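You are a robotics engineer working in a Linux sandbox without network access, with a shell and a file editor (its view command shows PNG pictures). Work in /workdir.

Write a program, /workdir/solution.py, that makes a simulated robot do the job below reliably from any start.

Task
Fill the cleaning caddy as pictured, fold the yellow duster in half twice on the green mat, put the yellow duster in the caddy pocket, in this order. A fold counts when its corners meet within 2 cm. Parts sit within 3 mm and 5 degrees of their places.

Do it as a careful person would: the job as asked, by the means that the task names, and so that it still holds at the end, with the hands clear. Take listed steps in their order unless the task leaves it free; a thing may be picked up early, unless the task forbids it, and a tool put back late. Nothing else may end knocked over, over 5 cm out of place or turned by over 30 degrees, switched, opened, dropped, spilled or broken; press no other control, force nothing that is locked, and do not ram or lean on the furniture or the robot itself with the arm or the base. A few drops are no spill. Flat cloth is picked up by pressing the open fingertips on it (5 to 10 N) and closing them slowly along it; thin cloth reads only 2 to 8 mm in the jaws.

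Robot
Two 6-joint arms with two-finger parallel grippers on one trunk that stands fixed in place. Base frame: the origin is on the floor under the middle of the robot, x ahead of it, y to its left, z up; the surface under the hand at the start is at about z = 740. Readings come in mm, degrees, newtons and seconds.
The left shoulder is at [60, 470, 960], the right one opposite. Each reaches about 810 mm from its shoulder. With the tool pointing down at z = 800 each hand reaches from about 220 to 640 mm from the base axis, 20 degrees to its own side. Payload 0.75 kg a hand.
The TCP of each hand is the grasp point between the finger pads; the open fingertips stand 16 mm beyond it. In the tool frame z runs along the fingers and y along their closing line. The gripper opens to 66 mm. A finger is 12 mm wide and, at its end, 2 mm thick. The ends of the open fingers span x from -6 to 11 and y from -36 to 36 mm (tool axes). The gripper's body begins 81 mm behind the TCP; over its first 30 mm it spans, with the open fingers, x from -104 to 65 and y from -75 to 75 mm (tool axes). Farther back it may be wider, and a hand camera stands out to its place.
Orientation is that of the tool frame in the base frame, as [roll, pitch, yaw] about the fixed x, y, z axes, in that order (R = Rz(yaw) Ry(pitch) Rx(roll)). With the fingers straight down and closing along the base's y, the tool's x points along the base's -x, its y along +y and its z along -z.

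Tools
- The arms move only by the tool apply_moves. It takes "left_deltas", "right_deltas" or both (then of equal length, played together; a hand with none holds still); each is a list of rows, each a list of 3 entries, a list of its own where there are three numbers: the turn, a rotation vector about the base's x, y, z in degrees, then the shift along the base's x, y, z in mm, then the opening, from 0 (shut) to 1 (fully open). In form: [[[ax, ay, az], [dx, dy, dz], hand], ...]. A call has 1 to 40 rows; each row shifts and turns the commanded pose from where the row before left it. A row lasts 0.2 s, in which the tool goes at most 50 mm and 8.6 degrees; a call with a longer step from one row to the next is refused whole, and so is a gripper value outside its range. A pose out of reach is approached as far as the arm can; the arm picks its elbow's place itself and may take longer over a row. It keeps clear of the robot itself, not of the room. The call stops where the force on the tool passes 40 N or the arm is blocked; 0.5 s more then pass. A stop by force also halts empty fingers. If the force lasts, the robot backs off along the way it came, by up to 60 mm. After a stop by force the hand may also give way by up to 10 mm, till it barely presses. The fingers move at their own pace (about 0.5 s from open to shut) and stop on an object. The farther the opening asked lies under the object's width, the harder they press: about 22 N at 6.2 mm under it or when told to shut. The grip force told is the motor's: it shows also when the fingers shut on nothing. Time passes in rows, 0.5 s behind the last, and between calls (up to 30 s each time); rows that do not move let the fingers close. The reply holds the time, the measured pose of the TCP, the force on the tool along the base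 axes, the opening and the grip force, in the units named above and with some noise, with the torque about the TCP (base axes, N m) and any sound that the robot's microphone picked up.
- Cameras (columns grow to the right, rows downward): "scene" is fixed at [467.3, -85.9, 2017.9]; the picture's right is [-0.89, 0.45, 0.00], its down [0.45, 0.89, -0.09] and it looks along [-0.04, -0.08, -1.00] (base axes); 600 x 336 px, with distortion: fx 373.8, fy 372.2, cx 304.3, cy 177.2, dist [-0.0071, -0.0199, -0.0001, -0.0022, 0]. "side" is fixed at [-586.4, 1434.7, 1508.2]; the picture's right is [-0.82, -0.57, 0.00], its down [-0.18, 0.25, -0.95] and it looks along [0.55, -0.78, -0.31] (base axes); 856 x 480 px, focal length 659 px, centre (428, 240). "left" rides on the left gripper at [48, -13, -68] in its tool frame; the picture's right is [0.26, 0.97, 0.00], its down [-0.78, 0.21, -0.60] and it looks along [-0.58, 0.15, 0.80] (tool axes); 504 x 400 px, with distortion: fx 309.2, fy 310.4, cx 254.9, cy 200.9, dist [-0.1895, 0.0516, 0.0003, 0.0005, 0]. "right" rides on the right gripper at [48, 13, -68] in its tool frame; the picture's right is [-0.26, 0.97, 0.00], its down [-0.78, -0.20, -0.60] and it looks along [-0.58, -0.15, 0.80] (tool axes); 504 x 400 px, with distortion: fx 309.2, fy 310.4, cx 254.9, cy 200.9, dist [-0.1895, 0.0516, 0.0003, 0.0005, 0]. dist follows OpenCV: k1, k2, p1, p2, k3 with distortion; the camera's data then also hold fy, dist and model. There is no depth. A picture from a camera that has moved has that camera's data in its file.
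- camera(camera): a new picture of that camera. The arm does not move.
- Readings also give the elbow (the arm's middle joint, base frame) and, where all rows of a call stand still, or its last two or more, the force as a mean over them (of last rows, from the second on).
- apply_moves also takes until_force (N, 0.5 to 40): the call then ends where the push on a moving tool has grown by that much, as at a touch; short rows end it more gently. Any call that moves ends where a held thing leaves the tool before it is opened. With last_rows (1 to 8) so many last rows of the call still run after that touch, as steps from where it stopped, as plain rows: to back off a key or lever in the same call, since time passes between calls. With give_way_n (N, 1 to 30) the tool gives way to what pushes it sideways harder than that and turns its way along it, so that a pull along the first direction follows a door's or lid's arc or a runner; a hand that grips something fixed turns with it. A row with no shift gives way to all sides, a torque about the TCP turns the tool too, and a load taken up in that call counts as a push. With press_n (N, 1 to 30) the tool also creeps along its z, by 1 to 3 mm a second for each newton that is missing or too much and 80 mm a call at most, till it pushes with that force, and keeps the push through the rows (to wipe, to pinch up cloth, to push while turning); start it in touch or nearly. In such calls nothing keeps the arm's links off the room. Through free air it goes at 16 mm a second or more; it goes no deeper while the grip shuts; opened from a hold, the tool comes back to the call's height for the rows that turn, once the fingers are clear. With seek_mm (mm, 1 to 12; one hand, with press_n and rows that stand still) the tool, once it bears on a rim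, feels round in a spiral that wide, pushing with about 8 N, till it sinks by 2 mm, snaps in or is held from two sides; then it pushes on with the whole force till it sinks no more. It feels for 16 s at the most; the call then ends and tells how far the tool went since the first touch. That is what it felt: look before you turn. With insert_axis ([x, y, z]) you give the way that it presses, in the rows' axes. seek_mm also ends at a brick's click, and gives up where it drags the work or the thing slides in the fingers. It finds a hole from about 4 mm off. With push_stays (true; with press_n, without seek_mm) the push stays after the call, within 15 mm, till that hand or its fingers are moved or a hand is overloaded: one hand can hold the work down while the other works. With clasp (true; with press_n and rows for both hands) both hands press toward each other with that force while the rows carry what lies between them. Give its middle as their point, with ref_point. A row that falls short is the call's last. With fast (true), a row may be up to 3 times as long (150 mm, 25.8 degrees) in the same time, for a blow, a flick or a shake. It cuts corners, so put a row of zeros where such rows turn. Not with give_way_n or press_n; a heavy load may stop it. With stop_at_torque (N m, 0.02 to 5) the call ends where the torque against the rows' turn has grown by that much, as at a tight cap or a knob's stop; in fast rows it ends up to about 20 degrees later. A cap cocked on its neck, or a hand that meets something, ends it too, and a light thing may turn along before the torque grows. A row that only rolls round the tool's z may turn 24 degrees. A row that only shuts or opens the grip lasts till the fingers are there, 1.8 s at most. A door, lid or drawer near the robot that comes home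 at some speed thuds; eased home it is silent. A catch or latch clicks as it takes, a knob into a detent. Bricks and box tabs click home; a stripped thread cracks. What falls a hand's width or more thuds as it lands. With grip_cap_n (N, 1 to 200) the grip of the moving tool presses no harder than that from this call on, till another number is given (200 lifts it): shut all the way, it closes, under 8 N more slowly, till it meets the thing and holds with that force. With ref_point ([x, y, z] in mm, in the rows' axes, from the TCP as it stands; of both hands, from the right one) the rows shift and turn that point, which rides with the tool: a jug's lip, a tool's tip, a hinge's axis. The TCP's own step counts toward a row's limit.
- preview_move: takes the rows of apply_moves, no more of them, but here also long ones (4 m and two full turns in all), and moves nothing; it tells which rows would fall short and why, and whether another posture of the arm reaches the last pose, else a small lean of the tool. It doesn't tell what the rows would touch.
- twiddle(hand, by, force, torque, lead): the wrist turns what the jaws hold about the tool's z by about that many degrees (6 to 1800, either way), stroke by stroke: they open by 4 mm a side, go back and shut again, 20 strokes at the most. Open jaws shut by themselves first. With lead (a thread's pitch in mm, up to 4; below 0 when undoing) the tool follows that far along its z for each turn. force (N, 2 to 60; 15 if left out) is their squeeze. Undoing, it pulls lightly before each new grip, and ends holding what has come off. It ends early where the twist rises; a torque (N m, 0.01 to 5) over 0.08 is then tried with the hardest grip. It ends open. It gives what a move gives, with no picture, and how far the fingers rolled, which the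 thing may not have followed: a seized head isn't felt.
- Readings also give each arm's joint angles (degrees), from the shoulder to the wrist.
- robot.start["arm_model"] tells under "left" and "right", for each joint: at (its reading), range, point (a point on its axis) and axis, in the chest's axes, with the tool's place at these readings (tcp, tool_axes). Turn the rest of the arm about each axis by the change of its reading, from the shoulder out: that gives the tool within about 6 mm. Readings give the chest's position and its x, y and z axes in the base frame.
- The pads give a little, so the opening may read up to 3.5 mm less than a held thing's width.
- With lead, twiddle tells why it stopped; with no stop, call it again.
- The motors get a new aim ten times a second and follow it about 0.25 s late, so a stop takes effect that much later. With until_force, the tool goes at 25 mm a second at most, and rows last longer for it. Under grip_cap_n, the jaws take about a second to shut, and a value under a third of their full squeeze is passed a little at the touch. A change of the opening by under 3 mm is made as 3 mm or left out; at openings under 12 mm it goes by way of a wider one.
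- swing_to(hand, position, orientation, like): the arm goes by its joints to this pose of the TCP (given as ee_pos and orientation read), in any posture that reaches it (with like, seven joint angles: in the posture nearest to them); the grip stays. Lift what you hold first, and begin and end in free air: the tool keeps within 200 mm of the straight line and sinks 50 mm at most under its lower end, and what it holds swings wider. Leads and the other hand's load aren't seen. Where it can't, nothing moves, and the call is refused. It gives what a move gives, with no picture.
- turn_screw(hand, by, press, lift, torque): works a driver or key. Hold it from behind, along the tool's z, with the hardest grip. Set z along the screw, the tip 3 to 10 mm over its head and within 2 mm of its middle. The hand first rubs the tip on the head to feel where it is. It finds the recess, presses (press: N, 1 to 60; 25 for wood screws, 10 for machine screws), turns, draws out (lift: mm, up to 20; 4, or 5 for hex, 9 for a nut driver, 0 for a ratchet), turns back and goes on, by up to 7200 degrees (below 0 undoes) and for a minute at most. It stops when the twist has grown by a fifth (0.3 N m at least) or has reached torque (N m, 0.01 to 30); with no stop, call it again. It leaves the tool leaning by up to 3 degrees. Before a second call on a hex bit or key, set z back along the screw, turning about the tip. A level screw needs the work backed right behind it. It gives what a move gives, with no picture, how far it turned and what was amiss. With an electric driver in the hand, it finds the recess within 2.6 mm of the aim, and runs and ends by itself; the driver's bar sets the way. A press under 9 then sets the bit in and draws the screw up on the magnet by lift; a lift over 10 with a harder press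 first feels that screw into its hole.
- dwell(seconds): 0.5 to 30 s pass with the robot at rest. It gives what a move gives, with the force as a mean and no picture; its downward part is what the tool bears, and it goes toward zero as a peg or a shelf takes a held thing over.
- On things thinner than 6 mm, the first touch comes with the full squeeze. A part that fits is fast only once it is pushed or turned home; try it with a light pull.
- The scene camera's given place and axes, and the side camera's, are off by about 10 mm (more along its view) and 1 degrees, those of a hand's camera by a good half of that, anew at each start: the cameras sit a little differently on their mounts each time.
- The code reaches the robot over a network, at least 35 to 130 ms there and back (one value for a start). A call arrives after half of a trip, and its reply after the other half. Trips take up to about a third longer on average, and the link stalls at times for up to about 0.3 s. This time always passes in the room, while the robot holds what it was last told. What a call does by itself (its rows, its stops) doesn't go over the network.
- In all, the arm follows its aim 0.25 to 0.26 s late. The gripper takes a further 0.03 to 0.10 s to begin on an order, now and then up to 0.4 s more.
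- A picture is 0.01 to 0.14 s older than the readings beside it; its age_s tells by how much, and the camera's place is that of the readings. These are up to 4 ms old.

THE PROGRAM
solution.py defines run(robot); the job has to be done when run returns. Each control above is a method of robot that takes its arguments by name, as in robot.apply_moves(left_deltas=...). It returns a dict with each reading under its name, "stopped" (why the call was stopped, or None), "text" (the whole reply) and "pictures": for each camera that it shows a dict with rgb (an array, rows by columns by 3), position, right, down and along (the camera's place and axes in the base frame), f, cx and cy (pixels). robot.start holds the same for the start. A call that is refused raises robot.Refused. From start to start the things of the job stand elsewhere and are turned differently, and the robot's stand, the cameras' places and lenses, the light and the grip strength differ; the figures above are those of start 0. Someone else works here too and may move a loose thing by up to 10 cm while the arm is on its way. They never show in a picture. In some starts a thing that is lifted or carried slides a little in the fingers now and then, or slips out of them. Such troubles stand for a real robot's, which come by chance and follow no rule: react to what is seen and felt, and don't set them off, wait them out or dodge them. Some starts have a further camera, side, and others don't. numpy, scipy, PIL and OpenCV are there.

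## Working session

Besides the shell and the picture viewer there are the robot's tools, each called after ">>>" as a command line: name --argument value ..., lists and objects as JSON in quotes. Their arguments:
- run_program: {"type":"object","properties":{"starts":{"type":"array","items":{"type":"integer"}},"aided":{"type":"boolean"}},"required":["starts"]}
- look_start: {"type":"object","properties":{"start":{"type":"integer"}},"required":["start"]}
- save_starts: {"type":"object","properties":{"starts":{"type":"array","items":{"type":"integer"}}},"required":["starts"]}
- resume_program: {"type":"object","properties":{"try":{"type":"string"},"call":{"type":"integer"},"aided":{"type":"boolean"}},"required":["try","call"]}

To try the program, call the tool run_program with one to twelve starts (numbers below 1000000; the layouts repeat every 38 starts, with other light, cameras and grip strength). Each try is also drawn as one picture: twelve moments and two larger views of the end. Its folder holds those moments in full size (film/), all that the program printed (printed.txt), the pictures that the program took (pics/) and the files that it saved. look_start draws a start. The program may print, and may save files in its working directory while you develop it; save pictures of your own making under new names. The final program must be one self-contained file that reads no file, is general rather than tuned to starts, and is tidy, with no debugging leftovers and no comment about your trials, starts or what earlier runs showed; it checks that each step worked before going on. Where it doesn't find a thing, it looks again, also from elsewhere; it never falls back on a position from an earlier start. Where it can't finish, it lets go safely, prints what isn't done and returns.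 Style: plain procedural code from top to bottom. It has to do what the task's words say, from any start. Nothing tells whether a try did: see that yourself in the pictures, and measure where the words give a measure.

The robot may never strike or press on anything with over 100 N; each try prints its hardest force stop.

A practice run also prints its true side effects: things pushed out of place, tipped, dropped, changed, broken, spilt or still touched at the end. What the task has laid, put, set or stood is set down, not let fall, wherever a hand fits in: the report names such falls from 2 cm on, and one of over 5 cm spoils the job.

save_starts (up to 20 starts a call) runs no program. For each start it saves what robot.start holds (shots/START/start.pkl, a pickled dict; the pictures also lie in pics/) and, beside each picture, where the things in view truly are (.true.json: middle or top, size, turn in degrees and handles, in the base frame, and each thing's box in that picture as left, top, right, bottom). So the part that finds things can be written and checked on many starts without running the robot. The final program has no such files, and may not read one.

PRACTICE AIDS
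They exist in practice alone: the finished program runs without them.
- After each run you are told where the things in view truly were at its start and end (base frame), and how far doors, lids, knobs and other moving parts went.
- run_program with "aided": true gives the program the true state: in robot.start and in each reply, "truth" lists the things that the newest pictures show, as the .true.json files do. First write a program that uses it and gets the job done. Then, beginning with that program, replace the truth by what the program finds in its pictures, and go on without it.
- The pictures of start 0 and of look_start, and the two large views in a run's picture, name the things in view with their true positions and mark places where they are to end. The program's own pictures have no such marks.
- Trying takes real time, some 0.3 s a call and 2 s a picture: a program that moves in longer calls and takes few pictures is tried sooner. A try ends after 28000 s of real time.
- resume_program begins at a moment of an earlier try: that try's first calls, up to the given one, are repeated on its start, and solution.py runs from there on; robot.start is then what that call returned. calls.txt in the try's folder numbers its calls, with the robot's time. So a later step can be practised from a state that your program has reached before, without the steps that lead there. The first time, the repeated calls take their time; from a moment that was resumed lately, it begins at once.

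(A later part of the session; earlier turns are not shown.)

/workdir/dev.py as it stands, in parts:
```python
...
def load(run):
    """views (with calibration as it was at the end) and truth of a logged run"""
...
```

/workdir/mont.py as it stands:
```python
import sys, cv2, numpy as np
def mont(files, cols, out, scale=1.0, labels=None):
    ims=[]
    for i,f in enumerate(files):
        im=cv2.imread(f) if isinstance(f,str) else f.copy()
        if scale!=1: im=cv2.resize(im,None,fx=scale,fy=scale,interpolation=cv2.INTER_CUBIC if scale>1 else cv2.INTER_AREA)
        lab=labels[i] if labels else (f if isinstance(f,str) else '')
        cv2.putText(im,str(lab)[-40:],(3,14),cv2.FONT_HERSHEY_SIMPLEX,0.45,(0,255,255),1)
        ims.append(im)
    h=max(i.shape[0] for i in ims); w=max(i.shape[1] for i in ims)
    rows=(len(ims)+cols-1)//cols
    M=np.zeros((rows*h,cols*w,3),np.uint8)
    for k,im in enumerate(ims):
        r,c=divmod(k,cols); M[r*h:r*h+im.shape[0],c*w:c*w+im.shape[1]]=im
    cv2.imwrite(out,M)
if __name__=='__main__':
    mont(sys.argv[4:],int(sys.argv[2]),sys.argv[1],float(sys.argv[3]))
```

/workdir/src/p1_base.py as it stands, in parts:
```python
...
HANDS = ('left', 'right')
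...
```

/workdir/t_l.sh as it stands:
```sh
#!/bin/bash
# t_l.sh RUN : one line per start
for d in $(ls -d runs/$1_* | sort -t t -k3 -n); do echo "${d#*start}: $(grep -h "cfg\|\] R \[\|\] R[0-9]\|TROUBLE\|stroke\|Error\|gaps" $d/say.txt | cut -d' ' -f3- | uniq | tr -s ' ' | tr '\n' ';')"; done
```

>>> run_program --starts '[0,1,7,19,22,16,9,8,20,39,4,2]' --aided true

```text
start 0: the program ran to its end; ended at 234 s after 73 calls; force stops 1, the hardest at 49 N; side effects: none; picture: runs/045_start0/film.png
truly, at the start (base frame, mm): cleaning caddy middle [496.0, -529.0, 753.0], turned -92.0 degrees; contact spray can middle [306.0, 272.0, 792.0], turned -56.0 degrees; key polish bottle middle [548.0, 134.0, 788.0], turned 142.0 degrees; swab tube middle [579.0, 216.0, 782.0], turned -48.0 degrees; key brush middle [475.0, 73.0, 786.0], turned -59.0 degrees; head cleaner bottle middle [617.0, 140.0, 775.0], turned -5.0 degrees; fader grease pot middle [309.0, 60.0, 763.0], turned -157.0 degrees; dust blower middle [489.0, 254.0, 794.0], turned -165.0 degrees; cleaning cassette box middle [459.0, 160.0, 773.0], turned -109.0 degrees; screen wipes pack middle [415.0, 66.0, 770.0], turned -98.0 degrees; yellow duster middle [414.0, -217.0, 743.0], its own corners [[252.0, -90.0, 743.0], [285.0, -369.0, 744.0], [567.0, -340.0, 743.0], [534.0, -61.0, 743.0]], 100% lying open; green mat top [410.0, -185.0, 742.0], turned -90.0 degrees; caddy pocket top [423.0, -527.0, 746.0], turned -92.0 degrees; modular synth middle [440.0, 705.0, 772.0], turned -90.0 degrees; yellow patch plug middle [337.0, 534.0, 745.0], turned -176.0 degrees; yellow patch plug middle [293.0, 534.0, 745.0], turned -177.0 degrees
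truly, at the end (base frame, mm): cleaning caddy middle [496.0, -529.0, 753.0], turned -92.0 degrees; contact spray can middle [306.0, 272.0, 792.0], turned -56.0 degrees; key polish bottle middle [548.0, 134.0, 788.0], turned 142.0 degrees; swab tube middle [579.0, 216.0, 782.0], turned -48.0 degrees; key brush middle [475.0, 73.0, 786.0], turned -59.0 degrees; head cleaner bottle middle [617.0, 140.0, 775.0], turned -5.0 degrees; fader grease pot middle [309.0, 60.0, 763.0], turned -157.0 degrees; dust blower middle [489.0, 254.0, 794.0], turned -165.0 degrees; cleaning cassette box middle [459.0, 160.0, 773.0], turned -109.0 degrees; screen wipes pack middle [412.0, 68.0, 770.0], turned -98.0 degrees; yellow duster middle [441.0, -525.0, 752.0], its own corners [[501.0, -462.0, 752.0], [484.0, -471.0, 749.0], [503.0, -470.0, 747.0], [503.0, -466.0, 753.0]], 26% lying open; green mat top [410.0, -185.0, 742.0], turned -90.0 degrees; caddy pocket top [423.0, -527.0, 746.0], turned -92.0 degrees; yellow patch plug middle [293.0, 534.0, 745.0], turned -177.0 degrees; yellow patch plug middle [337.0, 534.0, 745.0], turned -176.0 degrees; modular synth middle [440.0, 705.0, 772.0], turned -90.0 degrees
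the duster's lowest layer was not caught; trying again
stopped in row 15 (right hand): the force on the tool passed its limit at 49 N (the readings are from after the stop); the commanded pose is now the measured one; trying again

start 1: the program ran to its end; ended at 186 s after 53 calls; force stops 0; side effects: none; picture: runs/045_start1/film.png
truly, at the start (base frame, mm): cleaning caddy middle [454.0, -427.0, 753.0], turned 91.0 degrees; contact spray can middle [535.0, 214.0, 792.0], turned -46.0 degrees; key polish bottle middle [466.0, 107.0, 788.0], turned 100.0 degrees; swab tube middle [693.0, 181.0, 782.0], turned 66.0 degrees; key brush middle [515.0, 309.0, 786.0], turned 68.0 degrees; head cleaner bottle middle [622.0, 248.0, 775.0], turned 74.0 degrees; fader grease pot middle [319.0, 132.0, 763.0], turned -145.0 degrees; dust blower middle [622.0, 160.0, 794.0], turned 43.0 degrees; cleaning cassette box middle [337.0, 254.0, 773.0], turned -65.0 degrees; screen wipes pack middle [390.0, 117.0, 770.0], turned 102.0 degrees; yellow duster middle [461.0, -136.0, 743.0], its own corners [[304.0, -2.0, 743.0], [326.0, -282.0, 744.0], [609.0, -265.0, 743.0], [587.0, 15.0, 743.0]], 100% lying open; green mat top [460.0, -135.0, 742.0], turned -90.0 degrees; caddy pocket top [527.0, -427.0, 746.0], turned 91.0 degrees; yellow patch plug middle [387.0, 584.0, 745.0], turned -176.0 degrees; yellow patch plug middle [343.0, 584.0, 745.0], turned -177.0 degrees; modular synth middle [490.0, 755.0, 772.0], turned -90.0 degrees
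truly, at the end (base frame, mm): cleaning caddy middle [454.0, -427.0, 753.0], turned 91.0 degrees; contact spray can middle [535.0, 214.0, 792.0], turned -46.0 degrees; key polish bottle middle [466.0, 107.0, 788.0], turned 100.0 degrees; swab tube middle [693.0, 181.0, 782.0], turned 66.0 degrees; key brush middle [515.0, 309.0, 786.0], turned 68.0 degrees; head cleaner bottle middle [622.0, 248.0, 775.0], turned 74.0 degrees; fader grease pot middle [319.0, 132.0, 763.0], turned -145.0 degrees; dust blower middle [622.0, 160.0, 794.0], turned 43.0 degrees; cleaning cassette box middle [337.0, 254.0, 773.0], turned -65.0 degrees; screen wipes pack middle [390.0, 117.0, 770.0], turned 102.0 degrees; yellow duster middle [534.0, -419.0, 753.0], its own corners [[462.0, -357.0, 763.0], [469.0, -369.0, 752.0], [473.0, -359.0, 747.0], [476.0, -354.0, 755.0]], 26% lying open; green mat top [460.0, -135.0, 742.0], turned -90.0 degrees; caddy pocket top [527.0, -427.0, 746.0], turned 91.0 degrees; yellow patch plug middle [343.0, 584.0, 745.0], turned -177.0 degrees; yellow patch plug middle [387.0, 584.0, 745.0], turned -176.0 degrees; yellow patch lead middle [365.0, 487.0, 742.0]

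start 7: the program ran to its end; ended at 172 s after 48 calls; force stops 0; side effects: none; picture: runs/045_start7/film.png
truly, at the start (base frame, mm): cleaning caddy middle [473.0, -357.0, 753.0], turned -84.0 degrees; contact spray can middle [543.0, 362.0, 792.0], turned 81.0 degrees; key polish bottle middle [475.0, 301.0, 788.0], turned -53.0 degrees; swab tube middle [368.0, 369.0, 782.0], turned -47.0 degrees; key brush middle [684.0, 293.0, 786.0], turned 179.0 degrees; head cleaner bottle middle [593.0, 316.0, 775.0], turned 91.0 degrees; fader grease pot middle [294.0, 228.0, 763.0], turned -141.0 degrees; dust blower middle [317.0, 438.0, 794.0], turned -31.0 degrees; cleaning cassette box middle [452.0, 413.0, 773.0], turned -81.0 degrees; screen wipes pack middle [392.0, 285.0, 770.0], turned 8.0 degrees; yellow duster middle [481.0, 5.0, 743.0], its own corners [[325.0, 140.0, 743.0], [345.0, -140.0, 744.0], [628.0, -125.0, 743.0], [608.0, 155.0, 743.0]], 100% lying open; green mat top [460.0, 15.0, 742.0], turned -90.0 degrees; caddy pocket top [400.0, -365.0, 746.0], turned -84.0 degrees
truly, at the end (base frame, mm): cleaning caddy middle [473.0, -357.0, 753.0], turned -84.0 degrees; contact spray can middle [543.0, 362.0, 792.0], turned 81.0 degrees; key polish bottle middle [475.0, 301.0, 788.0], turned -53.0 degrees; swab tube middle [368.0, 369.0, 782.0], turned -47.0 degrees; key brush middle [684.0, 293.0, 786.0], turned 179.0 degrees; head cleaner bottle middle [593.0, 316.0, 775.0], turned 91.0 degrees; fader grease pot middle [294.0, 228.0, 763.0], turned -141.0 degrees; dust blower middle [317.0, 438.0, 794.0], turned -31.0 degrees; cleaning cassette box middle [452.0, 413.0, 773.0], turned -81.0 degrees; screen wipes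 pack middle [392.0, 285.0, 770.0], turned 8.0 degrees; yellow duster middle [401.0, -361.0, 752.0], its own corners [[332.0, -300.0, 764.0], [345.0, -323.0, 747.0], [335.0, -299.0, 747.0], [350.0, -306.0, 751.0]], 26% lying open; green mat top [460.0, 15.0, 742.0], turned -90.0 degrees; caddy pocket top [400.0, -365.0, 746.0], turned -84.0 degrees; yellow patch lead middle [365.0, 637.0, 742.0]; yellow patch plug middle [343.0, 734.0, 745.0], turned -177.0 degrees; yellow patch plug middle [387.0, 734.0, 745.0], turned -176.0 degrees

start 19: the program ran to its end; ended at 181 s after 55 calls; force stops 0; side effects: none; picture: runs/045_start19/film.png
truly, at the start (base frame, mm): cleaning caddy middle [528.0, -528.0, 753.0], turned -82.0 degrees; contact spray can middle [281.0, 149.0, 792.0], turned 72.0 degrees; key polish bottle middle [514.0, 255.0, 788.0], turned 165.0 degrees; swab tube middle [446.0, 125.0, 782.0], turned 69.0 degrees; key brush middle [517.0, 108.0, 786.0], turned 135.0 degrees; head cleaner bottle middle [569.0, 129.0, 775.0], turned 9.0 degrees; fader grease pot middle [626.0, 246.0, 763.0], turned -4.0 degrees; dust blower middle [378.0, 120.0, 794.0], turned -99.0 degrees; cleaning cassette box middle [456.0, 211.0, 773.0], turned -86.0 degrees; screen wipes pack middle [404.0, 190.0, 770.0], turned -125.0 degrees; yellow duster middle [454.0, -145.0, 743.0], its own corners [[304.0, -3.0, 743.0], [311.0, -284.0, 744.0], [595.0, -282.0, 743.0], [588.0, -1.0, 743.0]], 100% lying open; green mat top [460.0, -135.0, 742.0], turned -90.0 degrees; caddy pocket top [455.0, -538.0, 746.0], turned -82.0 degrees; yellow patch plug middle [387.0, 584.0, 745.0], turned -176.0 degrees; yellow patch plug middle [343.0, 584.0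, 745.0], turned -177.0 degrees; modular synth middle [490.0, 755.0, 772.0], turned -90.0 degrees
truly, at the end (base frame, mm): cleaning caddy middle [528.0, -528.0, 753.0], turned -82.0 degrees; contact spray can middle [281.0, 149.0, 792.0], turned 72.0 degrees; key polish bottle middle [514.0, 255.0, 788.0], turned 165.0 degrees; swab tube middle [446.0, 125.0, 782.0], turned 69.0 degrees; key brush middle [517.0, 108.0, 786.0], turned 135.0 degrees; head cleaner bottle middle [569.0, 129.0, 775.0], turned 9.0 degrees; fader grease pot middle [626.0, 246.0, 763.0], turned -4.0 degrees; dust blower middle [378.0, 120.0, 794.0], turned -99.0 degrees; cleaning cassette box middle [456.0, 211.0, 773.0], turned -86.0 degrees; screen wipes pack middle [404.0, 190.0, 770.0], turned -125.0 degrees; yellow duster middle [455.0, -542.0, 752.0], its own corners [[519.0, -475.0, 763.0], [504.0, -476.0, 750.0], [519.0, -479.0, 747.0], [518.0, -487.0, 751.0]], 26% lying open; green mat top [460.0, -135.0, 742.0], turned -90.0 degrees; caddy pocket top [455.0, -538.0, 746.0], turned -82.0 degrees; yellow patch plug middle [343.0, 584.0, 745.0], turned -177.0 degrees; yellow patch plug middle [387.0, 584.0, 745.0], turned -176.0 degrees; yellow patch lead middle [365.0, 487.0, 742.0]

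start 22: the program ran to its end; ended at 176 s after 45 calls; force stops 0; side effects: none; picture: runs/045_start22/film.png
truly, at the start (base frame, mm): cleaning caddy middle [495.0, -355.0, 753.0], turned -76.0 degrees; contact spray can middle [596.0, 337.0, 792.0], turned 48.0 degrees; key polish bottle middle [492.0, 408.0, 788.0], turned -14.0 degrees; swab tube middle [599.0, 433.0, 782.0], turned 35.0 degrees; key brush middle [703.0, 279.0, 786.0], turned 42.0 degrees; head cleaner bottle middle [428.0, 326.0, 775.0], turned -176.0 degrees; fader grease pot middle [308.0, 259.0, 763.0], turned -23.0 degrees; dust blower middle [685.0, 468.0, 794.0], turned 156.0 degrees; cleaning cassette box middle [297.0, 394.0, 773.0], turned -74.0 degrees; screen wipes pack middle [517.0, 243.0, 770.0], turned -168.0 degrees; yellow duster middle [448.0, 44.0, 743.0], its own corners [[297.0, 185.0, 743.0], [307.0, -96.0, 744.0], [590.0, -92.0, 743.0], [581.0, 189.0, 743.0]], 100% lying open; green mat top [460.0, 15.0, 742.0], turned -90.0 degrees; caddy pocket top [423.0, -374.0, 746.0], turned -76.0 degrees; yellow patch plug middle [343.0, 734.0, 745.0], turned -177.0 degrees; yellow patch plug middle [387.0, 734.0, 745.0], turned -176.0 degrees; yellow patch lead middle [365.0, 637.0, 742.0]
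truly, at the end (base frame, mm): cleaning caddy middle [495.0, -355.0, 753.0], turned -76.0 degrees; contact spray can middle [596.0, 337.0, 792.0], turned 48.0 degrees; key polish bottle middle [492.0, 408.0, 788.0], turned -14.0 degrees; swab tube middle [599.0, 433.0, 782.0], turned 35.0 degrees; key brush middle [703.0, 279.0, 786.0], turned 42.0 degrees; head cleaner bottle middle [428.0, 326.0, 775.0], turned -176.0 degrees; fader grease pot middle [308.0, 259.0, 763.0], turned -23.0 degrees; dust blower middle [685.0, 468.0, 794.0], turned 156.0 degrees; cleaning cassette box middle [297.0, 394.0, 773.0], turned -74.0 degrees; screen wipes pack middle [517.0, 243.0, 770.0], turned -168.0 degrees; yellow duster middle [423.0, -373.0, 752.0], its own corners [[476.0, -293.0, 754.0], [453.0, -313.0, 747.0], [477.0, -303.0, 747.0], [477.0, -304.0, 749.0]], 26% lying open; green mat top [460.0, 15.0, 742.0], turned -90.0 degrees; caddy pocket top [423.0, -374.0, 746.0], turned -76.0 degrees; yellow patch lead middle [365.0, 637.0, 742.0]; yellow patch plug middle [343.0, 734.0, 745.0], turned -177.0 degrees; yellow patch plug middle [387.0, 734.0, 745.0], turned -176.0 degrees

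start 16: the program ran to its end; ended at 177 s after 51 calls; force stops 0; side effects: none; picture: runs/045_start16/film.png
truly, at the start (base frame, mm): cleaning caddy middle [643.0, -500.0, 753.0], turned 93.0 degrees; contact spray can middle [596.0, 102.0, 792.0], turned -62.0 degrees; key polish bottle middle [652.0, 298.0, 788.0], turned 128.0 degrees; swab tube middle [688.0, 204.0, 782.0], turned -22.0 degrees; key brush middle [485.0, 140.0, 786.0], turned -177.0 degrees; head cleaner bottle middle [680.0, 138.0, 775.0], turned 133.0 degrees; fader grease pot middle [395.0, 326.0, 763.0], turned 31.0 degrees; dust blower middle [574.0, 210.0, 794.0], turned -172.0 degrees; cleaning cassette box middle [422.0, 219.0, 773.0], turned -88.0 degrees; screen wipes pack middle [417.0, 117.0, 770.0], turned 65.0 degrees; yellow duster middle [511.0, -136.0, 743.0], its own corners [[354.0, -2.0, 743.0], [376.0, -282.0, 744.0], [659.0, -265.0, 743.0], [637.0, 15.0, 743.0]], 100% lying open; green mat top [510.0, -135.0, 742.0], turned -90.0 degrees; caddy pocket top [716.0, -496.0, 746.0], turned 93.0 degrees; yellow patch plug middle [393.0, 584.0, 745.0], turned -177.0 degrees; yellow patch plug middle [437.0, 584.0, 745.0], turned -176.0 degrees; modular synth middle [540.0, 755.0, 772.0], turned -90.0 degrees
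truly, at the end (base frame, mm): cleaning caddy middle [643.0, -500.0, 753.0], turned 93.0 degrees; contact spray can middle [596.0, 102.0, 792.0], turned -62.0 degrees; key polish bottle middle [652.0, 298.0, 788.0], turned 128.0 degrees; swab tube middle [688.0, 204.0, 782.0], turned -22.0 degrees; key brush middle [485.0, 140.0, 786.0], turned -177.0 degrees; head cleaner bottle middle [680.0, 138.0, 775.0], turned 133.0 degrees; fader grease pot middle [395.0, 326.0, 763.0], turned 31.0 degrees; dust blower middle [574.0, 210.0, 794.0], turned -172.0 degrees; cleaning cassette box middle [422.0, 219.0, 773.0], turned -88.0 degrees; screen wipes pack middle [417.0, 117.0, 770.0], turned 65.0 degrees; yellow duster middle [723.0, -494.0, 752.0], its own corners [[782.0, -426.0, 759.0], [771.0, -438.0, 750.0], [787.0, -436.0, 747.0], [784.0, -440.0, 752.0]], 26% lying open; green mat top [510.0, -135.0, 742.0], turned -90.0 degrees; caddy pocket top [716.0, -496.0, 746.0], turned 93.0 degrees; yellow patch plug middle [393.0, 584.0, 745.0], turned -177.0 degrees; yellow patch plug middle [437.0, 584.0, 745.0], turned -176.0 degrees; yellow patch lead middle [415.0, 487.0, 742.0]

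start 9: the program ran to its end; ended at 174 s after 49 calls; force stops 0; side effects: none; picture: runs/045_start9/film.png
truly, at the start (base frame, mm): cleaning caddy middle [548.0, -442.0, 753.0], turned 100.0 degrees; contact spray can middle [321.0, 179.0, 792.0], turned 97.0 degrees; key polish bottle middle [556.0, 334.0, 788.0], turned 69.0 degrees; swab tube middle [721.0, 346.0, 782.0], turned -73.0 degrees; key brush middle [720.0, 283.0, 786.0], turned -155.0 degrees; head cleaner bottle middle [601.0, 258.0, 775.0], turned 149.0 degrees; fader grease pot middle [306.0, 303.0, 763.0], turned 7.0 degrees; dust blower middle [519.0, 171.0, 794.0], turned -111.0 degrees; cleaning cassette box middle [453.0, 266.0, 773.0], turned -44.0 degrees; screen wipes pack middle [298.0, 122.0, 771.0], turned -138.0 degrees; yellow duster middle [438.0, -76.0, 743.0], its own corners [[281.0, 58.0, 743.0], [303.0, -223.0, 744.0], [587.0, -204.0, 743.0], [564.0, 76.0, 743.0]], 100% lying open; green mat top [460.0, -85.0, 742.0], turned -90.0 degrees; caddy pocket top [621.0, -429.0, 746.0], turned 100.0 degrees; yellow patch plug middle [343.0, 634.0, 745.0], turned -177.0 degrees; yellow patch plug middle [387.0, 634.0, 745.0], turned -176.0 degrees; modular synth middle [490.0, 805.0, 772.0], turned -90.0 degrees
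truly, at the end (base frame, mm): cleaning caddy middle [548.0, -442.0, 753.0], turned 100.0 degrees; contact spray can middle [321.0, 179.0, 792.0], turned 97.0 degrees; key polish bottle middle [556.0, 334.0, 788.0], turned 69.0 degrees; swab tube middle [721.0, 346.0, 782.0], turned -73.0 degrees; key brush middle [720.0, 283.0, 786.0], turned -155.0 degrees; head cleaner bottle middle [601.0, 258.0, 775.0], turned 149.0 degrees; fader grease pot middle [306.0, 303.0, 763.0], turned 7.0 degrees; dust blower middle [519.0, 171.0, 794.0], turned -111.0 degrees; cleaning cassette box middle [453.0, 266.0, 773.0], turned -44.0 degrees; screen wipes pack middle [298.0, 122.0, 771.0], turned -138.0 degrees; yellow duster middle [627.0, -430.0, 752.0], its own corners [[683.0, -357.0, 760.0], [671.0, -358.0, 749.0], [685.0, -361.0, 747.0], [685.0, -369.0, 750.0]], 26% lying open; green mat top [460.0, -85.0, 742.0], turned -90.0 degrees; caddy pocket top [621.0, -429.0, 746.0], turned 100.0 degrees; yellow patch plug middle [343.0, 634.0, 745.0], turned -177.0 degrees; yellow patch plug middle [387.0, 634.0, 745.0], turned -176.0 degrees; yellow patch lead middle [365.0, 537.0, 742.0]

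start 8: the program ran to its end; ended at 182 s after 52 calls; force stops 0; side effects: none; picture: runs/045_start8/film.png
truly, at the start (base frame, mm): cleaning caddy middle [471.0, -354.0, 753.0], turned -93.0 degrees; contact spray can middle [411.0, 274.0, 792.0], turned -85.0 degrees; key polish bottle middle [676.0, 283.0, 788.0], turned -27.0 degrees; swab tube middle [443.0, 385.0, 782.0], turned 121.0 degrees; key brush middle [607.0, 301.0, 786.0], turned -102.0 degrees; head cleaner bottle middle [668.0, 382.0, 775.0], turned -65.0 degrees; fader grease pot middle [291.0, 241.0, 763.0], turned -171.0 degrees; dust blower middle [542.0, 297.0, 794.0], turned 157.0 degrees; cleaning cassette box middle [327.0, 380.0, 773.0], turned -53.0 degrees; screen wipes pack middle [591.0, 217.0, 771.0], turned 42.0 degrees; yellow duster middle [474.0, -22.0, 743.0], its own corners [[317.0, 111.0, 743.0], [340.0, -169.0, 744.0], [623.0, -150.0, 743.0], [600.0, 130.0, 743.0]], 100% lying open; green mat top [460.0, 15.0, 742.0], turned -90.0 degrees; caddy pocket top [398.0, -350.0, 746.0], turned -93.0 degrees; yellow patch plug middle [343.0, 734.0, 745.0], turned -177.0 degrees; yellow patch plug middle [387.0, 734.0, 745.0], turned -176.0 degrees; yellow patch lead middle [365.0, 637.0, 742.0]
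truly, at the end (base frame, mm): cleaning caddy middle [471.0, -354.0, 753.0], turned -93.0 degrees; contact spray can middle [411.0, 274.0, 792.0], turned -85.0 degrees; key polish bottle middle [676.0, 283.0, 788.0], turned -27.0 degrees; swab tube middle [443.0, 385.0, 782.0], turned 121.0 degrees; key brush middle [607.0, 301.0, 786.0], turned -102.0 degrees; head cleaner bottle middle [668.0, 382.0, 775.0], turned -65.0 degrees; fader grease pot middle [291.0, 241.0, 763.0], turned -171.0 degrees; dust blower middle [542.0, 297.0, 794.0], turned 157.0 degrees; cleaning cassette box middle [327.0, 380.0, 773.0], turned -53.0 degrees; screen wipes pack middle [591.0, 217.0, 771.0], turned 42.0 degrees; yellow duster middle [402.0, -350.0, 752.0], its own corners [[333.0, -284.0, 763.0], [349.0, -308.0, 747.0], [343.0, -282.0, 747.0], [346.0, -291.0, 750.0]], 26% lying open; green mat top [460.0, 15.0, 742.0], turned -90.0 degrees; caddy pocket top [398.0, -350.0, 746.0], turned -93.0 degrees; yellow patch lead middle [365.0, 637.0, 742.0]; yellow patch plug middle [343.0, 734.0, 745.0], turned -177.0 degrees; yellow patch plug middle [387.0, 734.0, 745.0], turned -176.0 degrees

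start 20: the program ran to its end; ended at 210 s after 62 calls; force stops 0; side effects: none; picture: runs/045_start20/film.png
truly, at the start (base frame, mm): cleaning caddy middle [512.0, -436.0, 753.0], turned -85.0 degrees; contact spray can middle [564.0, 238.0, 792.0], turned 75.0 degrees; key polish bottle middle [525.0, 363.0, 788.0], turned 2.0 degrees; swab tube middle [696.0, 285.0, 782.0], turned 120.0 degrees; key brush middle [466.0, 152.0, 786.0], turned -76.0 degrees; head cleaner bottle middle [393.0, 396.0, 775.0], turned 44.0 degrees; fader grease pot middle [308.0, 193.0, 763.0], turned 118.0 degrees; dust blower middle [383.0, 169.0, 794.0], turned 176.0 degrees; cleaning cassette box middle [487.0, 240.0, 773.0], turned -116.0 degrees; screen wipes pack middle [308.0, 269.0, 770.0], turned 86.0 degrees; yellow duster middle [450.0, -109.0, 743.0], its own corners [[293.0, 25.0, 743.0], [315.0, -255.0, 744.0], [598.0, -238.0, 743.0], [576.0, 42.0, 743.0]], 100% lying open; green mat top [460.0, -85.0, 742.0], turned -90.0 degrees; caddy pocket top [439.0, -443.0, 746.0], turned -85.0 degrees; orange patch lead middle [455.0, 462.0, 742.0]; purple patch lead middle [545.0, 462.0, 742.0]; caddy leaflet middle [741.0, -66.0, 873.0], turned -89.0 degrees
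truly, at the end (base frame, mm): cleaning caddy middle [512.0, -436.0, 753.0], turned -85.0 degrees; contact spray can middle [564.0, 238.0, 792.0], turned 75.0 degrees; key polish bottle middle [525.0, 363.0, 788.0], turned 2.0 degrees; swab tube middle [696.0, 285.0, 782.0], turned 120.0 degrees; key brush middle [466.0, 152.0, 786.0], turned -76.0 degrees; head cleaner bottle middle [393.0, 396.0, 775.0], turned 44.0 degrees; fader grease pot middle [308.0, 193.0, 763.0], turned 118.0 degrees; dust blower middle [383.0, 169.0, 794.0], turned 176.0 degrees; cleaning cassette box middle [487.0, 240.0, 773.0], turned -116.0 degrees; screen wipes pack middle [308.0, 269.0, 770.0], turned 86.0 degrees; yellow duster middle [457.0, -434.0, 751.0], its own corners [[514.0, -363.0, 771.0], [498.0, -375.0, 747.0], [520.0, -377.0, 747.0], [516.0, -384.0, 751.0]], 27% lying open; green mat top [460.0, -85.0, 742.0], turned -90.0 degrees; caddy pocket top [439.0, -443.0, 746.0], turned -85.0 degrees; yellow patch plug middle [343.0, 634.0, 745.0], turned -177.0 degrees; yellow patch plug middle [387.0, 634.0, 745.0], turned -176.0 degrees; yellow patch lead middle [365.0, 537.0, 742.0]
the duster's lowest layer was not caught; trying again

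start 39: the program ran to its end; ended at 207 s after 65 calls; force stops 0; side effects: none; picture: runs/045_start39/film.png
truly, at the start (base frame, mm): cleaning caddy middle [454.0, -427.0, 753.0], turned 91.0 degrees; contact spray can middle [535.0, 214.0, 792.0], turned -46.0 degrees; key polish bottle middle [466.0, 107.0, 788.0], turned 100.0 degrees; swab tube middle [693.0, 181.0, 782.0], turned 66.0 degrees; key brush middle [515.0, 309.0, 786.0], turned 68.0 degrees; head cleaner bottle middle [622.0, 248.0, 775.0], turned 74.0 degrees; fader grease pot middle [319.0, 132.0, 763.0], turned -145.0 degrees; dust blower middle [622.0, 160.0, 794.0], turned 43.0 degrees; cleaning cassette box middle [337.0, 254.0, 773.0], turned -65.0 degrees; screen wipes pack middle [390.0, 117.0, 770.0], turned 102.0 degrees; yellow duster middle [461.0, -136.0, 743.0], its own corners [[304.0, -2.0, 743.0], [326.0, -282.0, 744.0], [609.0, -265.0, 743.0], [587.0, 15.0, 743.0]], 100% lying open; green mat top [460.0, -135.0, 742.0], turned -90.0 degrees; caddy pocket top [527.0, -427.0, 746.0], turned 91.0 degrees; yellow patch plug middle [387.0, 584.0, 745.0], turned -176.0 degrees; yellow patch plug middle [343.0, 584.0, 745.0], turned -177.0 degrees; modular synth middle [490.0, 755.0, 772.0], turned -90.0 degrees
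truly, at the end (base frame, mm): cleaning caddy middle [454.0, -427.0, 753.0], turned 91.0 degrees; contact spray can middle [535.0, 214.0, 792.0], turned -46.0 degrees; key polish bottle middle [466.0, 107.0, 788.0], turned 100.0 degrees; swab tube middle [693.0, 181.0, 782.0], turned 66.0 degrees; key brush middle [515.0, 309.0, 786.0], turned 68.0 degrees; head cleaner bottle middle [622.0, 248.0, 775.0], turned 74.0 degrees; fader grease pot middle [319.0, 132.0, 763.0], turned -145.0 degrees; dust blower middle [622.0, 160.0, 794.0], turned 43.0 degrees; cleaning cassette box middle [337.0, 254.0, 773.0], turned -65.0 degrees; screen wipes pack middle [390.0, 117.0, 770.0], turned 102.0 degrees; yellow duster middle [530.0, -412.0, 751.0], its own corners [[463.0, -350.0, 751.0], [475.0, -363.0, 752.0], [476.0, -348.0, 747.0], [464.0, -348.0, 747.0]], 28% lying open; green mat top [460.0, -135.0, 742.0], turned -90.0 degrees; caddy pocket top [527.0, -427.0, 746.0], turned 91.0 degrees; yellow patch plug middle [343.0, 584.0, 745.0], turned -177.0 degrees; yellow patch plug middle [387.0, 584.0, 745.0], turned -176.0 degrees; yellow patch lead middle [365.0, 487.0, 742.0]
the duster's lowest layer was not caught; trying again

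start 4: the program ran to its end; ended at 209 s after 58 calls; force stops 0; side effects: none; picture: runs/045_start4/film.png
truly, at the start (base frame, mm): cleaning caddy middle [506.0, -346.0, 753.0], turned -80.0 degrees; contact spray can middle [547.0, 263.0, 792.0], turned 139.0 degrees; key polish bottle middle [698.0, 427.0, 788.0], turned -55.0 degrees; swab tube middle [631.0, 353.0, 782.0], turned -105.0 degrees; key brush middle [330.0, 244.0, 786.0], turned 56.0 degrees; head cleaner bottle middle [282.0, 333.0, 775.0], turned -39.0 degrees; fader grease pot middle [353.0, 305.0, 763.0], turned 107.0 degrees; dust blower middle [612.0, 463.0, 794.0], turned -40.0 degrees; cleaning cassette box middle [405.0, 398.0, 773.0], turned -111.0 degrees; screen wipes pack middle [467.0, 275.0, 770.0], turned 78.0 degrees; yellow duster middle [481.0, 18.0, 743.0], its own corners [[319.0, 145.0, 743.0], [352.0, -134.0, 744.0], [635.0, -105.0, 743.0], [601.0, 174.0, 743.0]], 100% lying open; green mat top [460.0, 15.0, 742.0], turned -90.0 degrees; caddy pocket top [434.0, -359.0, 746.0], turned -80.0 degrees
truly, at the end (base frame, mm): cleaning caddy middle [506.0, -346.0, 753.0], turned -80.0 degrees; contact spray can middle [547.0, 263.0, 792.0], turned 139.0 degrees; key polish bottle middle [698.0, 427.0, 788.0], turned -55.0 degrees; swab tube middle [631.0, 353.0, 782.0], turned -105.0 degrees; key brush middle [330.0, 244.0, 786.0], turned 56.0 degrees; head cleaner bottle middle [282.0, 333.0, 775.0], turned -39.0 degrees; fader grease pot middle [353.0, 305.0, 763.0], turned 107.0 degrees; dust blower middle [612.0, 463.0, 794.0], turned -40.0 degrees; cleaning cassette box middle [405.0, 398.0, 773.0], turned -111.0 degrees; screen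 wipes pack middle [467.0, 275.0, 770.0], turned 78.0 degrees; yellow duster middle [427.0, -373.0, 755.0], its own corners [[478.0, -280.0, 750.0], [378.0, -303.0, 758.0], [473.0, -301.0, 747.0], [470.0, -300.0, 747.0]], 30% lying open; green mat top [460.0, 15.0, 742.0], turned -90.0 degrees; caddy pocket top [434.0, -359.0, 746.0], turned -80.0 degrees; yellow patch lead middle [365.0, 637.0, 742.0]; yellow patch plug middle [343.0, 734.0, 745.0], turned -177.0 degrees; yellow patch plug middle [387.0, 734.0, 745.0], turned -176.0 degrees
the duster's lowest layer was not caught; trying again

start 2: the program ran to its end; ended at 177 s after 49 calls; force stops 0; side effects: none; picture: runs/045_start2/film.png
truly, at the start (base frame, mm): cleaning caddy middle [476.0, -413.0, 753.0], turned 97.0 degrees; contact spray can middle [777.0, 230.0, 792.0], turned 134.0 degrees; key polish bottle middle [531.0, 404.0, 788.0], turned -45.0 degrees; swab tube middle [747.0, 389.0, 782.0], turned 0.0 degrees; key brush middle [536.0, 268.0, 786.0], turned 174.0 degrees; head cleaner bottle middle [593.0, 230.0, 775.0], turned -6.0 degrees; fader grease pot middle [611.0, 324.0, 763.0], turned 71.0 degrees; dust blower middle [357.0, 399.0, 794.0], turned 70.0 degrees; cleaning cassette box middle [460.0, 236.0, 773.0], turned -110.0 degrees; screen wipes pack middle [439.0, 324.0, 770.0], turned 158.0 degrees; yellow duster middle [511.0, -36.0, 743.0], its own corners [[354.0, 98.0, 743.0], [376.0, -182.0, 744.0], [659.0, -165.0, 743.0], [637.0, 115.0, 743.0]], 100% lying open; green mat top [510.0, -35.0, 742.0], turned -90.0 degrees; caddy pocket top [548.0, -403.0, 746.0], turned 97.0 degrees; yellow patch plug middle [393.0, 684.0, 745.0], turned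 -177.0 degrees; yellow patch plug middle [437.0, 684.0, 745.0], turned -176.0 degrees; yellow patch lead middle [415.0, 587.0, 742.0]
truly, at the end (base frame, mm): cleaning caddy middle [476.0, -413.0, 753.0], turned 97.0 degrees; contact spray can middle [777.0, 230.0, 792.0], turned 134.0 degrees; key polish bottle middle [531.0, 404.0, 788.0], turned -45.0 degrees; swab tube middle [747.0, 389.0, 782.0], turned 0.0 degrees; key brush middle [536.0, 268.0, 786.0], turned 174.0 degrees; head cleaner bottle middle [593.0, 230.0, 775.0], turned -6.0 degrees; fader grease pot middle [611.0, 324.0, 763.0], turned 71.0 degrees; dust blower middle [357.0, 399.0, 794.0], turned 70.0 degrees; cleaning cassette box middle [460.0, 236.0, 773.0], turned -110.0 degrees; screen wipes pack middle [439.0, 324.0, 770.0], turned 158.0 degrees; yellow duster middle [549.0, -405.0, 752.0], its own corners [[602.0, -328.0, 760.0], [589.0, -348.0, 747.0], [608.0, -338.0, 747.0], [605.0, -342.0, 750.0]], 27% lying open; green mat top [510.0, -35.0, 742.0], turned -90.0 degrees; caddy pocket top [548.0, -403.0, 746.0], turned 97.0 degrees; yellow patch plug middle [393.0, 684.0, 745.0], turned -177.0 degrees; yellow patch lead middle [415.0, 587.0, 742.0]; yellow patch plug middle [437.0, 684.0, 745.0], turned -176.0 degrees
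```

```bash
cd /workdir; ./t_l.sh 045 | sed 's/gaps //g' | cut -c1-400;  for d in $(ls -d runs/045_* | sort -t t -k3 -n); do echo "${d#*start}: $(grep -h "under\|plan\|anchor" $d/say.txt | cut -d' ' -f3- | tr -s ' ' | tr '\n' ';')"; done
```

```text
0: cfg 48 8 25;4.9 2.3;R1 [ 9 -3] [ 2 -2];3.8 4.6;R [-10 -7 -6] [ -1 -1 -17] z746 max 18;4.6;TROUBLE the duster's lowest layer was not caught;R [-11 -21 -2] [ 2 -11 -4] z761 max 29;TROUBLE stopped in row 15 (right hand): the force on the tool passed its limit at 49 N (the readings are from after the stop); the commanded pose is now the measured one;R [ -9 -10 -10] [ 3 3 -15] z751 max 19;5.7;R3 [-4
1: cfg 48 2 42;4.5 2.5;R1 [16 -1] [0 0];4.2 2.0;R [-15 -14 -10] [ 4 -5 -15] z762 max 26;3.9;R3 [-14 -11 -7] [ 2 -2 -12] z763 max 20;R [-14 -11 -7] [ 2 -2 -12] z763 max 20;
2: cfg 54 6 42;2.2 2.2;R1 [ 8 -2] [-2 -3];4.6 2.0;R [-8 -5 -7] [ 1 -3 -15] z745 max 17;6.2;R3 [-14 -11 -18] [ 1 5 -15] z760 max 27;R [-14 -11 -18] [ 1 5 -15] z760 max 27;
4: cfg 48 2 25;2.2 3.4;R1 [ 5 -4] [-1 -3];2.9 1.9;R [ -5 -10 -4] [ -2 -1 -16] z745 max 17;3.8;TROUBLE the duster's lowest layer was not caught;R [-14 -9 -3] [ -4 1 -12] z754 max 16;7.9;R3 [-14 -16 28] [-17 -14 -99] z758 max 103;R [-14 -16 28] [-17 -14 -99] z758 max 103;
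7: cfg 54 6 25;2.2 2.2;R1 [ 8 -2] [-2 -2];6.2 4.2;R [-6 0 0] [ -2 -2 -17] z746 max 17;4.8;R3 [-18 -3 -12] [ -7 1 -24] z764 max 31;R [-18 -3 -12] [ -7 1 -24] z764 max 31;
8: cfg 48 2 42;3.4 2.1;R1 [ 8 -3] [ 0 -3];3.4 1.8;R [-10 -6 -3] [ 0 -1 -17] z746 max 18;3.9;R3 [-13 -10 -16] [ -7 2 -24] z763 max 33;R [-13 -10 -16] [ -7 2 -24] z763 max 33;
9: cfg 48 8 25;4.8 3.5;R1 [ 6 -4] [-2 -3];5.8 1.9;R [-6 -5 -4] [ 2 2 -15] z746 max 17;4.8;R3 [-12 -4 0] [ 1 2 -12] z760 max 18;R [-12 -4 0] [ 1 2 -12] z760 max 18;
16: cfg 54 6 42;2.0 2.2;R1 [ 9 -2] [-2 -1];2.8 4.8;R [-8 -8 -5] [ 2 2 -12] z746 max 14;4.5;R3 [-14 -10 -12] [ 2 5 -11] z759 max 19;R [-14 -10 -12] [ 2 5 -11] z759 max 19;
19: cfg 48 8 42;3.8 2.2;R1 [ 8 -2] [-3 -1];2.9 2.0;R [-5 -4 -1] [ -1 -1 -18] z746 max 19;4.7;R3 [-12 -4 -1] [ -1 0 -15] z763 max 20;R [-12 -4 -1] [ -1 0 -15] z763 max 20;
20: cfg 54 6 25;4.9 3.2;R1 [ 8 -3] [ 1 -2];3.8 2.0;R [ -6 -11 -7] [ 1 -1 -14] z746 max 16;7.0;TROUBLE the duster's lowest layer was not caught;R [-23 -6 -4] [-12 4 -10] z750 max 26;6.3;R3 [-21 -14 -11] [ 1 5 -16] z771 max 31;R [-21 -14 -11] [ 1 5 -16] z771 max 31;
22: cfg 48 2 25;3.8 2.2;R1 [ 7 -2] [-2 -2];3.4 1.9;R [-9 -1 -1] [ 1 1 -17] z746 max 19;6.6;R3 [-11 -10 -15] [ -1 -1 -26] z754 max 31;R [-11 -10 -15] [ -1 -1 -26] z754 max 31;
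39: cfg 48 8 42;4.8 2.2;R1 [ 6 -3] [-2 -3];5.9 1.9;R [ 2 -4 -5] [ 1 -1 -13] z747 max 16;3.3;TROUBLE the duster's lowest layer was not caught;R [-9 -9 -2] [ -8 -20 -13] z760 max 27;4.4;R3 [ -1 -13 -12] [ 2 2 -13] z752 max 19;R [ -1 -13 -12] [ 2 2 -13] z752 max 19;
0: plan 7.7 [ 5. 24. 0.] [ 25. 0. 180.];plan 10.3 [ 10. -30. 180.] [ 15. 0. 180.];plan3 [133. 25. 0. 0.];under 1.00 [87. 10. 72. 73.];plan3 [43. 25. 0. 0.]; anchor right [-1.6 -1.3 2.1 -1.6 6. -1.2];plan3 [43. 25. 30. 0.];under 0.02 [87. 80. 78. 82.];
1: plan 5.0 [-5. 9. 0.] [ 25. 0. 180.];plan 12.8 [ 12. -18. 180.] [ 22. 30. 180.]; anchor left [ 0. -0.7 0.2 0.2 -0. 0.2]; anchor right [ 0.1 -0.8 -0.3 -0.4 0. 0.3];plan3 [136. 25. 0. 0.];under 0.00 [95. 73. 71. 79.];
2: plan 4.8 [-5. 9. 0.] [ 25. 0. 180.];plan 9.9 [ 27. -30. 180.] [ 17. 0. 180.];plan3 [52. 20. 6. 0.];under 0.14 [75. 71. 74. 74.];
4: plan 4.3 [10. 0. 0.] [ 25. -6. 180.];plan 9.5 [ 10. -24. 180.] [ 15. 3. 180.];plan3 [55. 25. 0. 0.];under 1.00 [78. 10. 74. 75.]; anchor right [ 0.7 7.9 -17.3 0.1 8.4 -0.5];plan3 [55. 25. 0. 0.];under 0.00 [85. 79. 77. 83.];
7: plan 4.2 [10. 6. 0.] [ 25. 0. 180.];plan 9.3 [ 10. -24. 180.] [ 15. 0. 180.];plan3 [141. 25. 0. 0.];under 0.00 [91. 73. 77. 82.];
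8: plan 4.2 [10. 6. 0.] [ 25. 0. 180.];plan 10.1 [ 12. -24. 180.] [ 17. 3. 180.]; anchor left [-0.2 -0.4 -0.2 0.4 -0.3 -0.2]; anchor right [-0. -0.5 -0.4 -0.3 0. 0.3];plan3 [132. 25. 0. 0.];under 0.00 [99. 68. 71. 73.];
9: plan 4.3 [0. 6. 0.] [ 25. 0. 180.];plan 13.5 [ 20. -21. 180.] [ 25. 27. 180.];plan3 [ 55. -10. 0. 0.];under 0.10 [86. 74. 76. 78.];
16: plan 6.6 [-5. 21. 0.] [ 25. 0. 180.];plan 10.1 [ 27. -33. 180.] [ 17. 0. 180.];plan3 [ 48. -10. 30. 0.];under 0.00 [73. 73. 70. 72.]; anchor right [ 0.2 4.6 -11.5 0.5 5.7 -1.6];
19: plan 5.3 [ 0. 12. 0.] [ 25. 0. 180.];plan 12.7 [ 12. -18. 180.] [ 22. 30. 180.];plan3 [53. 25. 0. 0.];under 0.08 [86. 73. 74. 76.];
20: plan 4.4 [5. 9. 0.] [ 25. 0. 180.];plan 14.6 [ 5. -6. 0.] [10. 24. 0.];plan3 [50. 25. 0. 0.];under 0.98 [88. 7. 5. 74.];plan3 [50. 25. 0. 0.];under 0.00 [109. 74. 89. 89.];
22: plan 4.2 [10. 6. 0.] [ 25. 0. 180.];plan 9.4 [ 10. -24. 180.] [ 15. 3. 180.];plan3 [58. 25. 0. 0.];under 0.00 [75. 72. 77. 79.];
39: plan 5.0 [-5. 9. 0.] [ 25. 0. 180.];plan 12.8 [ 12. -18. 180.] [ 22. 30. 180.];plan3 [136. 25. 0. 0.];under 0.92 [96. 13. 75. 78.];plan3 [136. 25. 0. 0.];under 0.20 [104. 79. 80. 77.];
```

```bash
cd /workdir && cat > t_mv.py <<'E'
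"""t_mv.py run name : truth of a part by call, when it changes"""
from dev import *
run,name=sys.argv[1:3]
L=pickle.load(open(f'runs/{run}/log.pkl','rb')); last=None
for e in L:
    t=[t for t in e['reply'].get('truth',[]) if t['name']==name]
    c=np.array(t[0]['centre'],float) if t else None
    if int(sys.argv[3])<=e['n']<=int(sys.argv[4]):
        r=e['reply']
        print(e['n'],'%.0f'%e['clock'],e['call'],e['tag'][:14],c,t and t[0].get('tilt'),*[np.round(r[h+'_ee_pos']) for h in HANDS if h+'_ee_pos' in r])
E
python3 t_mv.py 036_start16 "fader grease pot" 17 24; grep -h -B3 "not where" runs/036_start0/say.txt | cut -c1-150;  grep -l "not where" runs/*/say.txt; grep -h "MOVED" runs/035*/say.txt | cut -c1-170 | head
```

```text
17 32 apply_moves set fader grea [333.  90. 763.] 0 [334.  88. 776.] [ 270. -621. 1019.]
18 34 apply_moves set fader grea [333.  90. 763.] 0 [334.  89. 774.] [ 270. -621. 1019.]
19 36 apply_moves set fader grea [333.  90. 763.] 0 [334.  89. 835.] [ 270. -621. 1020.]
20 42 apply_moves pick fader gre [333.  90. 763.] 0 [ 276.  616. 1018.] [ 270. -621. 1020.]
21 50 apply_moves pick fader gre [350. 153. 763.] 0 [ 275.  616. 1017.] [299.  41. 840.]
22 50 camera pick fader gre [350. 153. 763.] 0
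23 51 apply_moves pick fader gre [350. 153. 763.] 0 [ 275.  616. 1017.] [299.  41. 840.]
24 52 apply_moves pick fader gre [350. 153. 763.] 0 [ 275.  616. 1017.] [299.  42. 840.]
[4 5s] == fader grease pot
[6 13s]    pin fader grease pot [305.7  59.4 740. ] n 99 share 0.20 score 0.01 TRUTH [-39.9 -37.7] tilt 0
[6 13s]    pin fader grease pot [346.9  99.5 739.9] n 100 share 0.98 score 0.55 TRUTH [1.2 2.3] tilt 0
[6 13s] TROUBLE the fader grease pot is not where it was
runs/009_start12/say.txt
runs/009_start21/say.txt
runs/011_start2/say.txt
runs/011_start23/say.txt
runs/013_start2/say.txt
runs/013_start21/say.txt
runs/013_start31/say.txt
runs/015_start2/say.txt
runs/015_start31/say.txt
runs/015_start33/say.txt
runs/035_start19/say.txt
runs/035_start20/say.txt
runs/036_start0/say.txt
runs/036_start13/say.txt
runs/036_start16/say.txt
runs/040_start0/say.txt
runs/040_start19/say.txt
runs/040_start39/say.txt
runs/040_start45/say.txt
runs/040_start9/say.txt
[668 1361s] !! MOVED cleaning caddy [454.0, -427.0, 753.0] [446.0, -427.0, 753.0] 0 during apply_moves yellow duster 3
[668 1361s] !! MOVED contact spray can [309.0, -502.0, 798.0] [303.0, -502.0, 798.0] 0 during apply_moves yellow duster 3
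[668 1361s] !! MOVED key polish bottle [309.0, -448.0, 794.0] [302.0, -448.0, 794.0] 0 during apply_moves yellow duster 3
[668 1361s] !! MOVED swab tube [308.0, -399.0, 788.0] [301.0, -399.0, 788.0] 0 during apply_moves yellow duster 3
[668 1361s] !! MOVED key brush [308.0, -353.0, 792.0] [301.0, -353.0, 792.0] 0 during apply_moves yellow duster 3
[668 1361s] !! MOVED head cleaner bottle [366.0, -501.0, 781.0] [359.0, -502.0, 781.0] 0 during apply_moves yellow duster 3
[668 1361s] !! MOVED fader grease pot [368.0, -443.0, 769.0] [360.0, -444.0, 769.0] 0 during apply_moves yellow duster 3
[668 1361s] !! MOVED dust blower [364.0, -371.0, 800.0] [356.0, -372.0, 800.0] 0 during apply_moves yellow duster 3
[668 1361s] !! MOVED cleaning cassette box [415.0, -467.0, 779.0] [408.0, -467.0, 779.0] 0 during apply_moves yellow duster 3
[668 1361s] !! MOVED screen wipes pack [413.0, -368.0, 776.0] [406.0, -367.0, 776.0] 0 during apply_moves yellow duster 3
```

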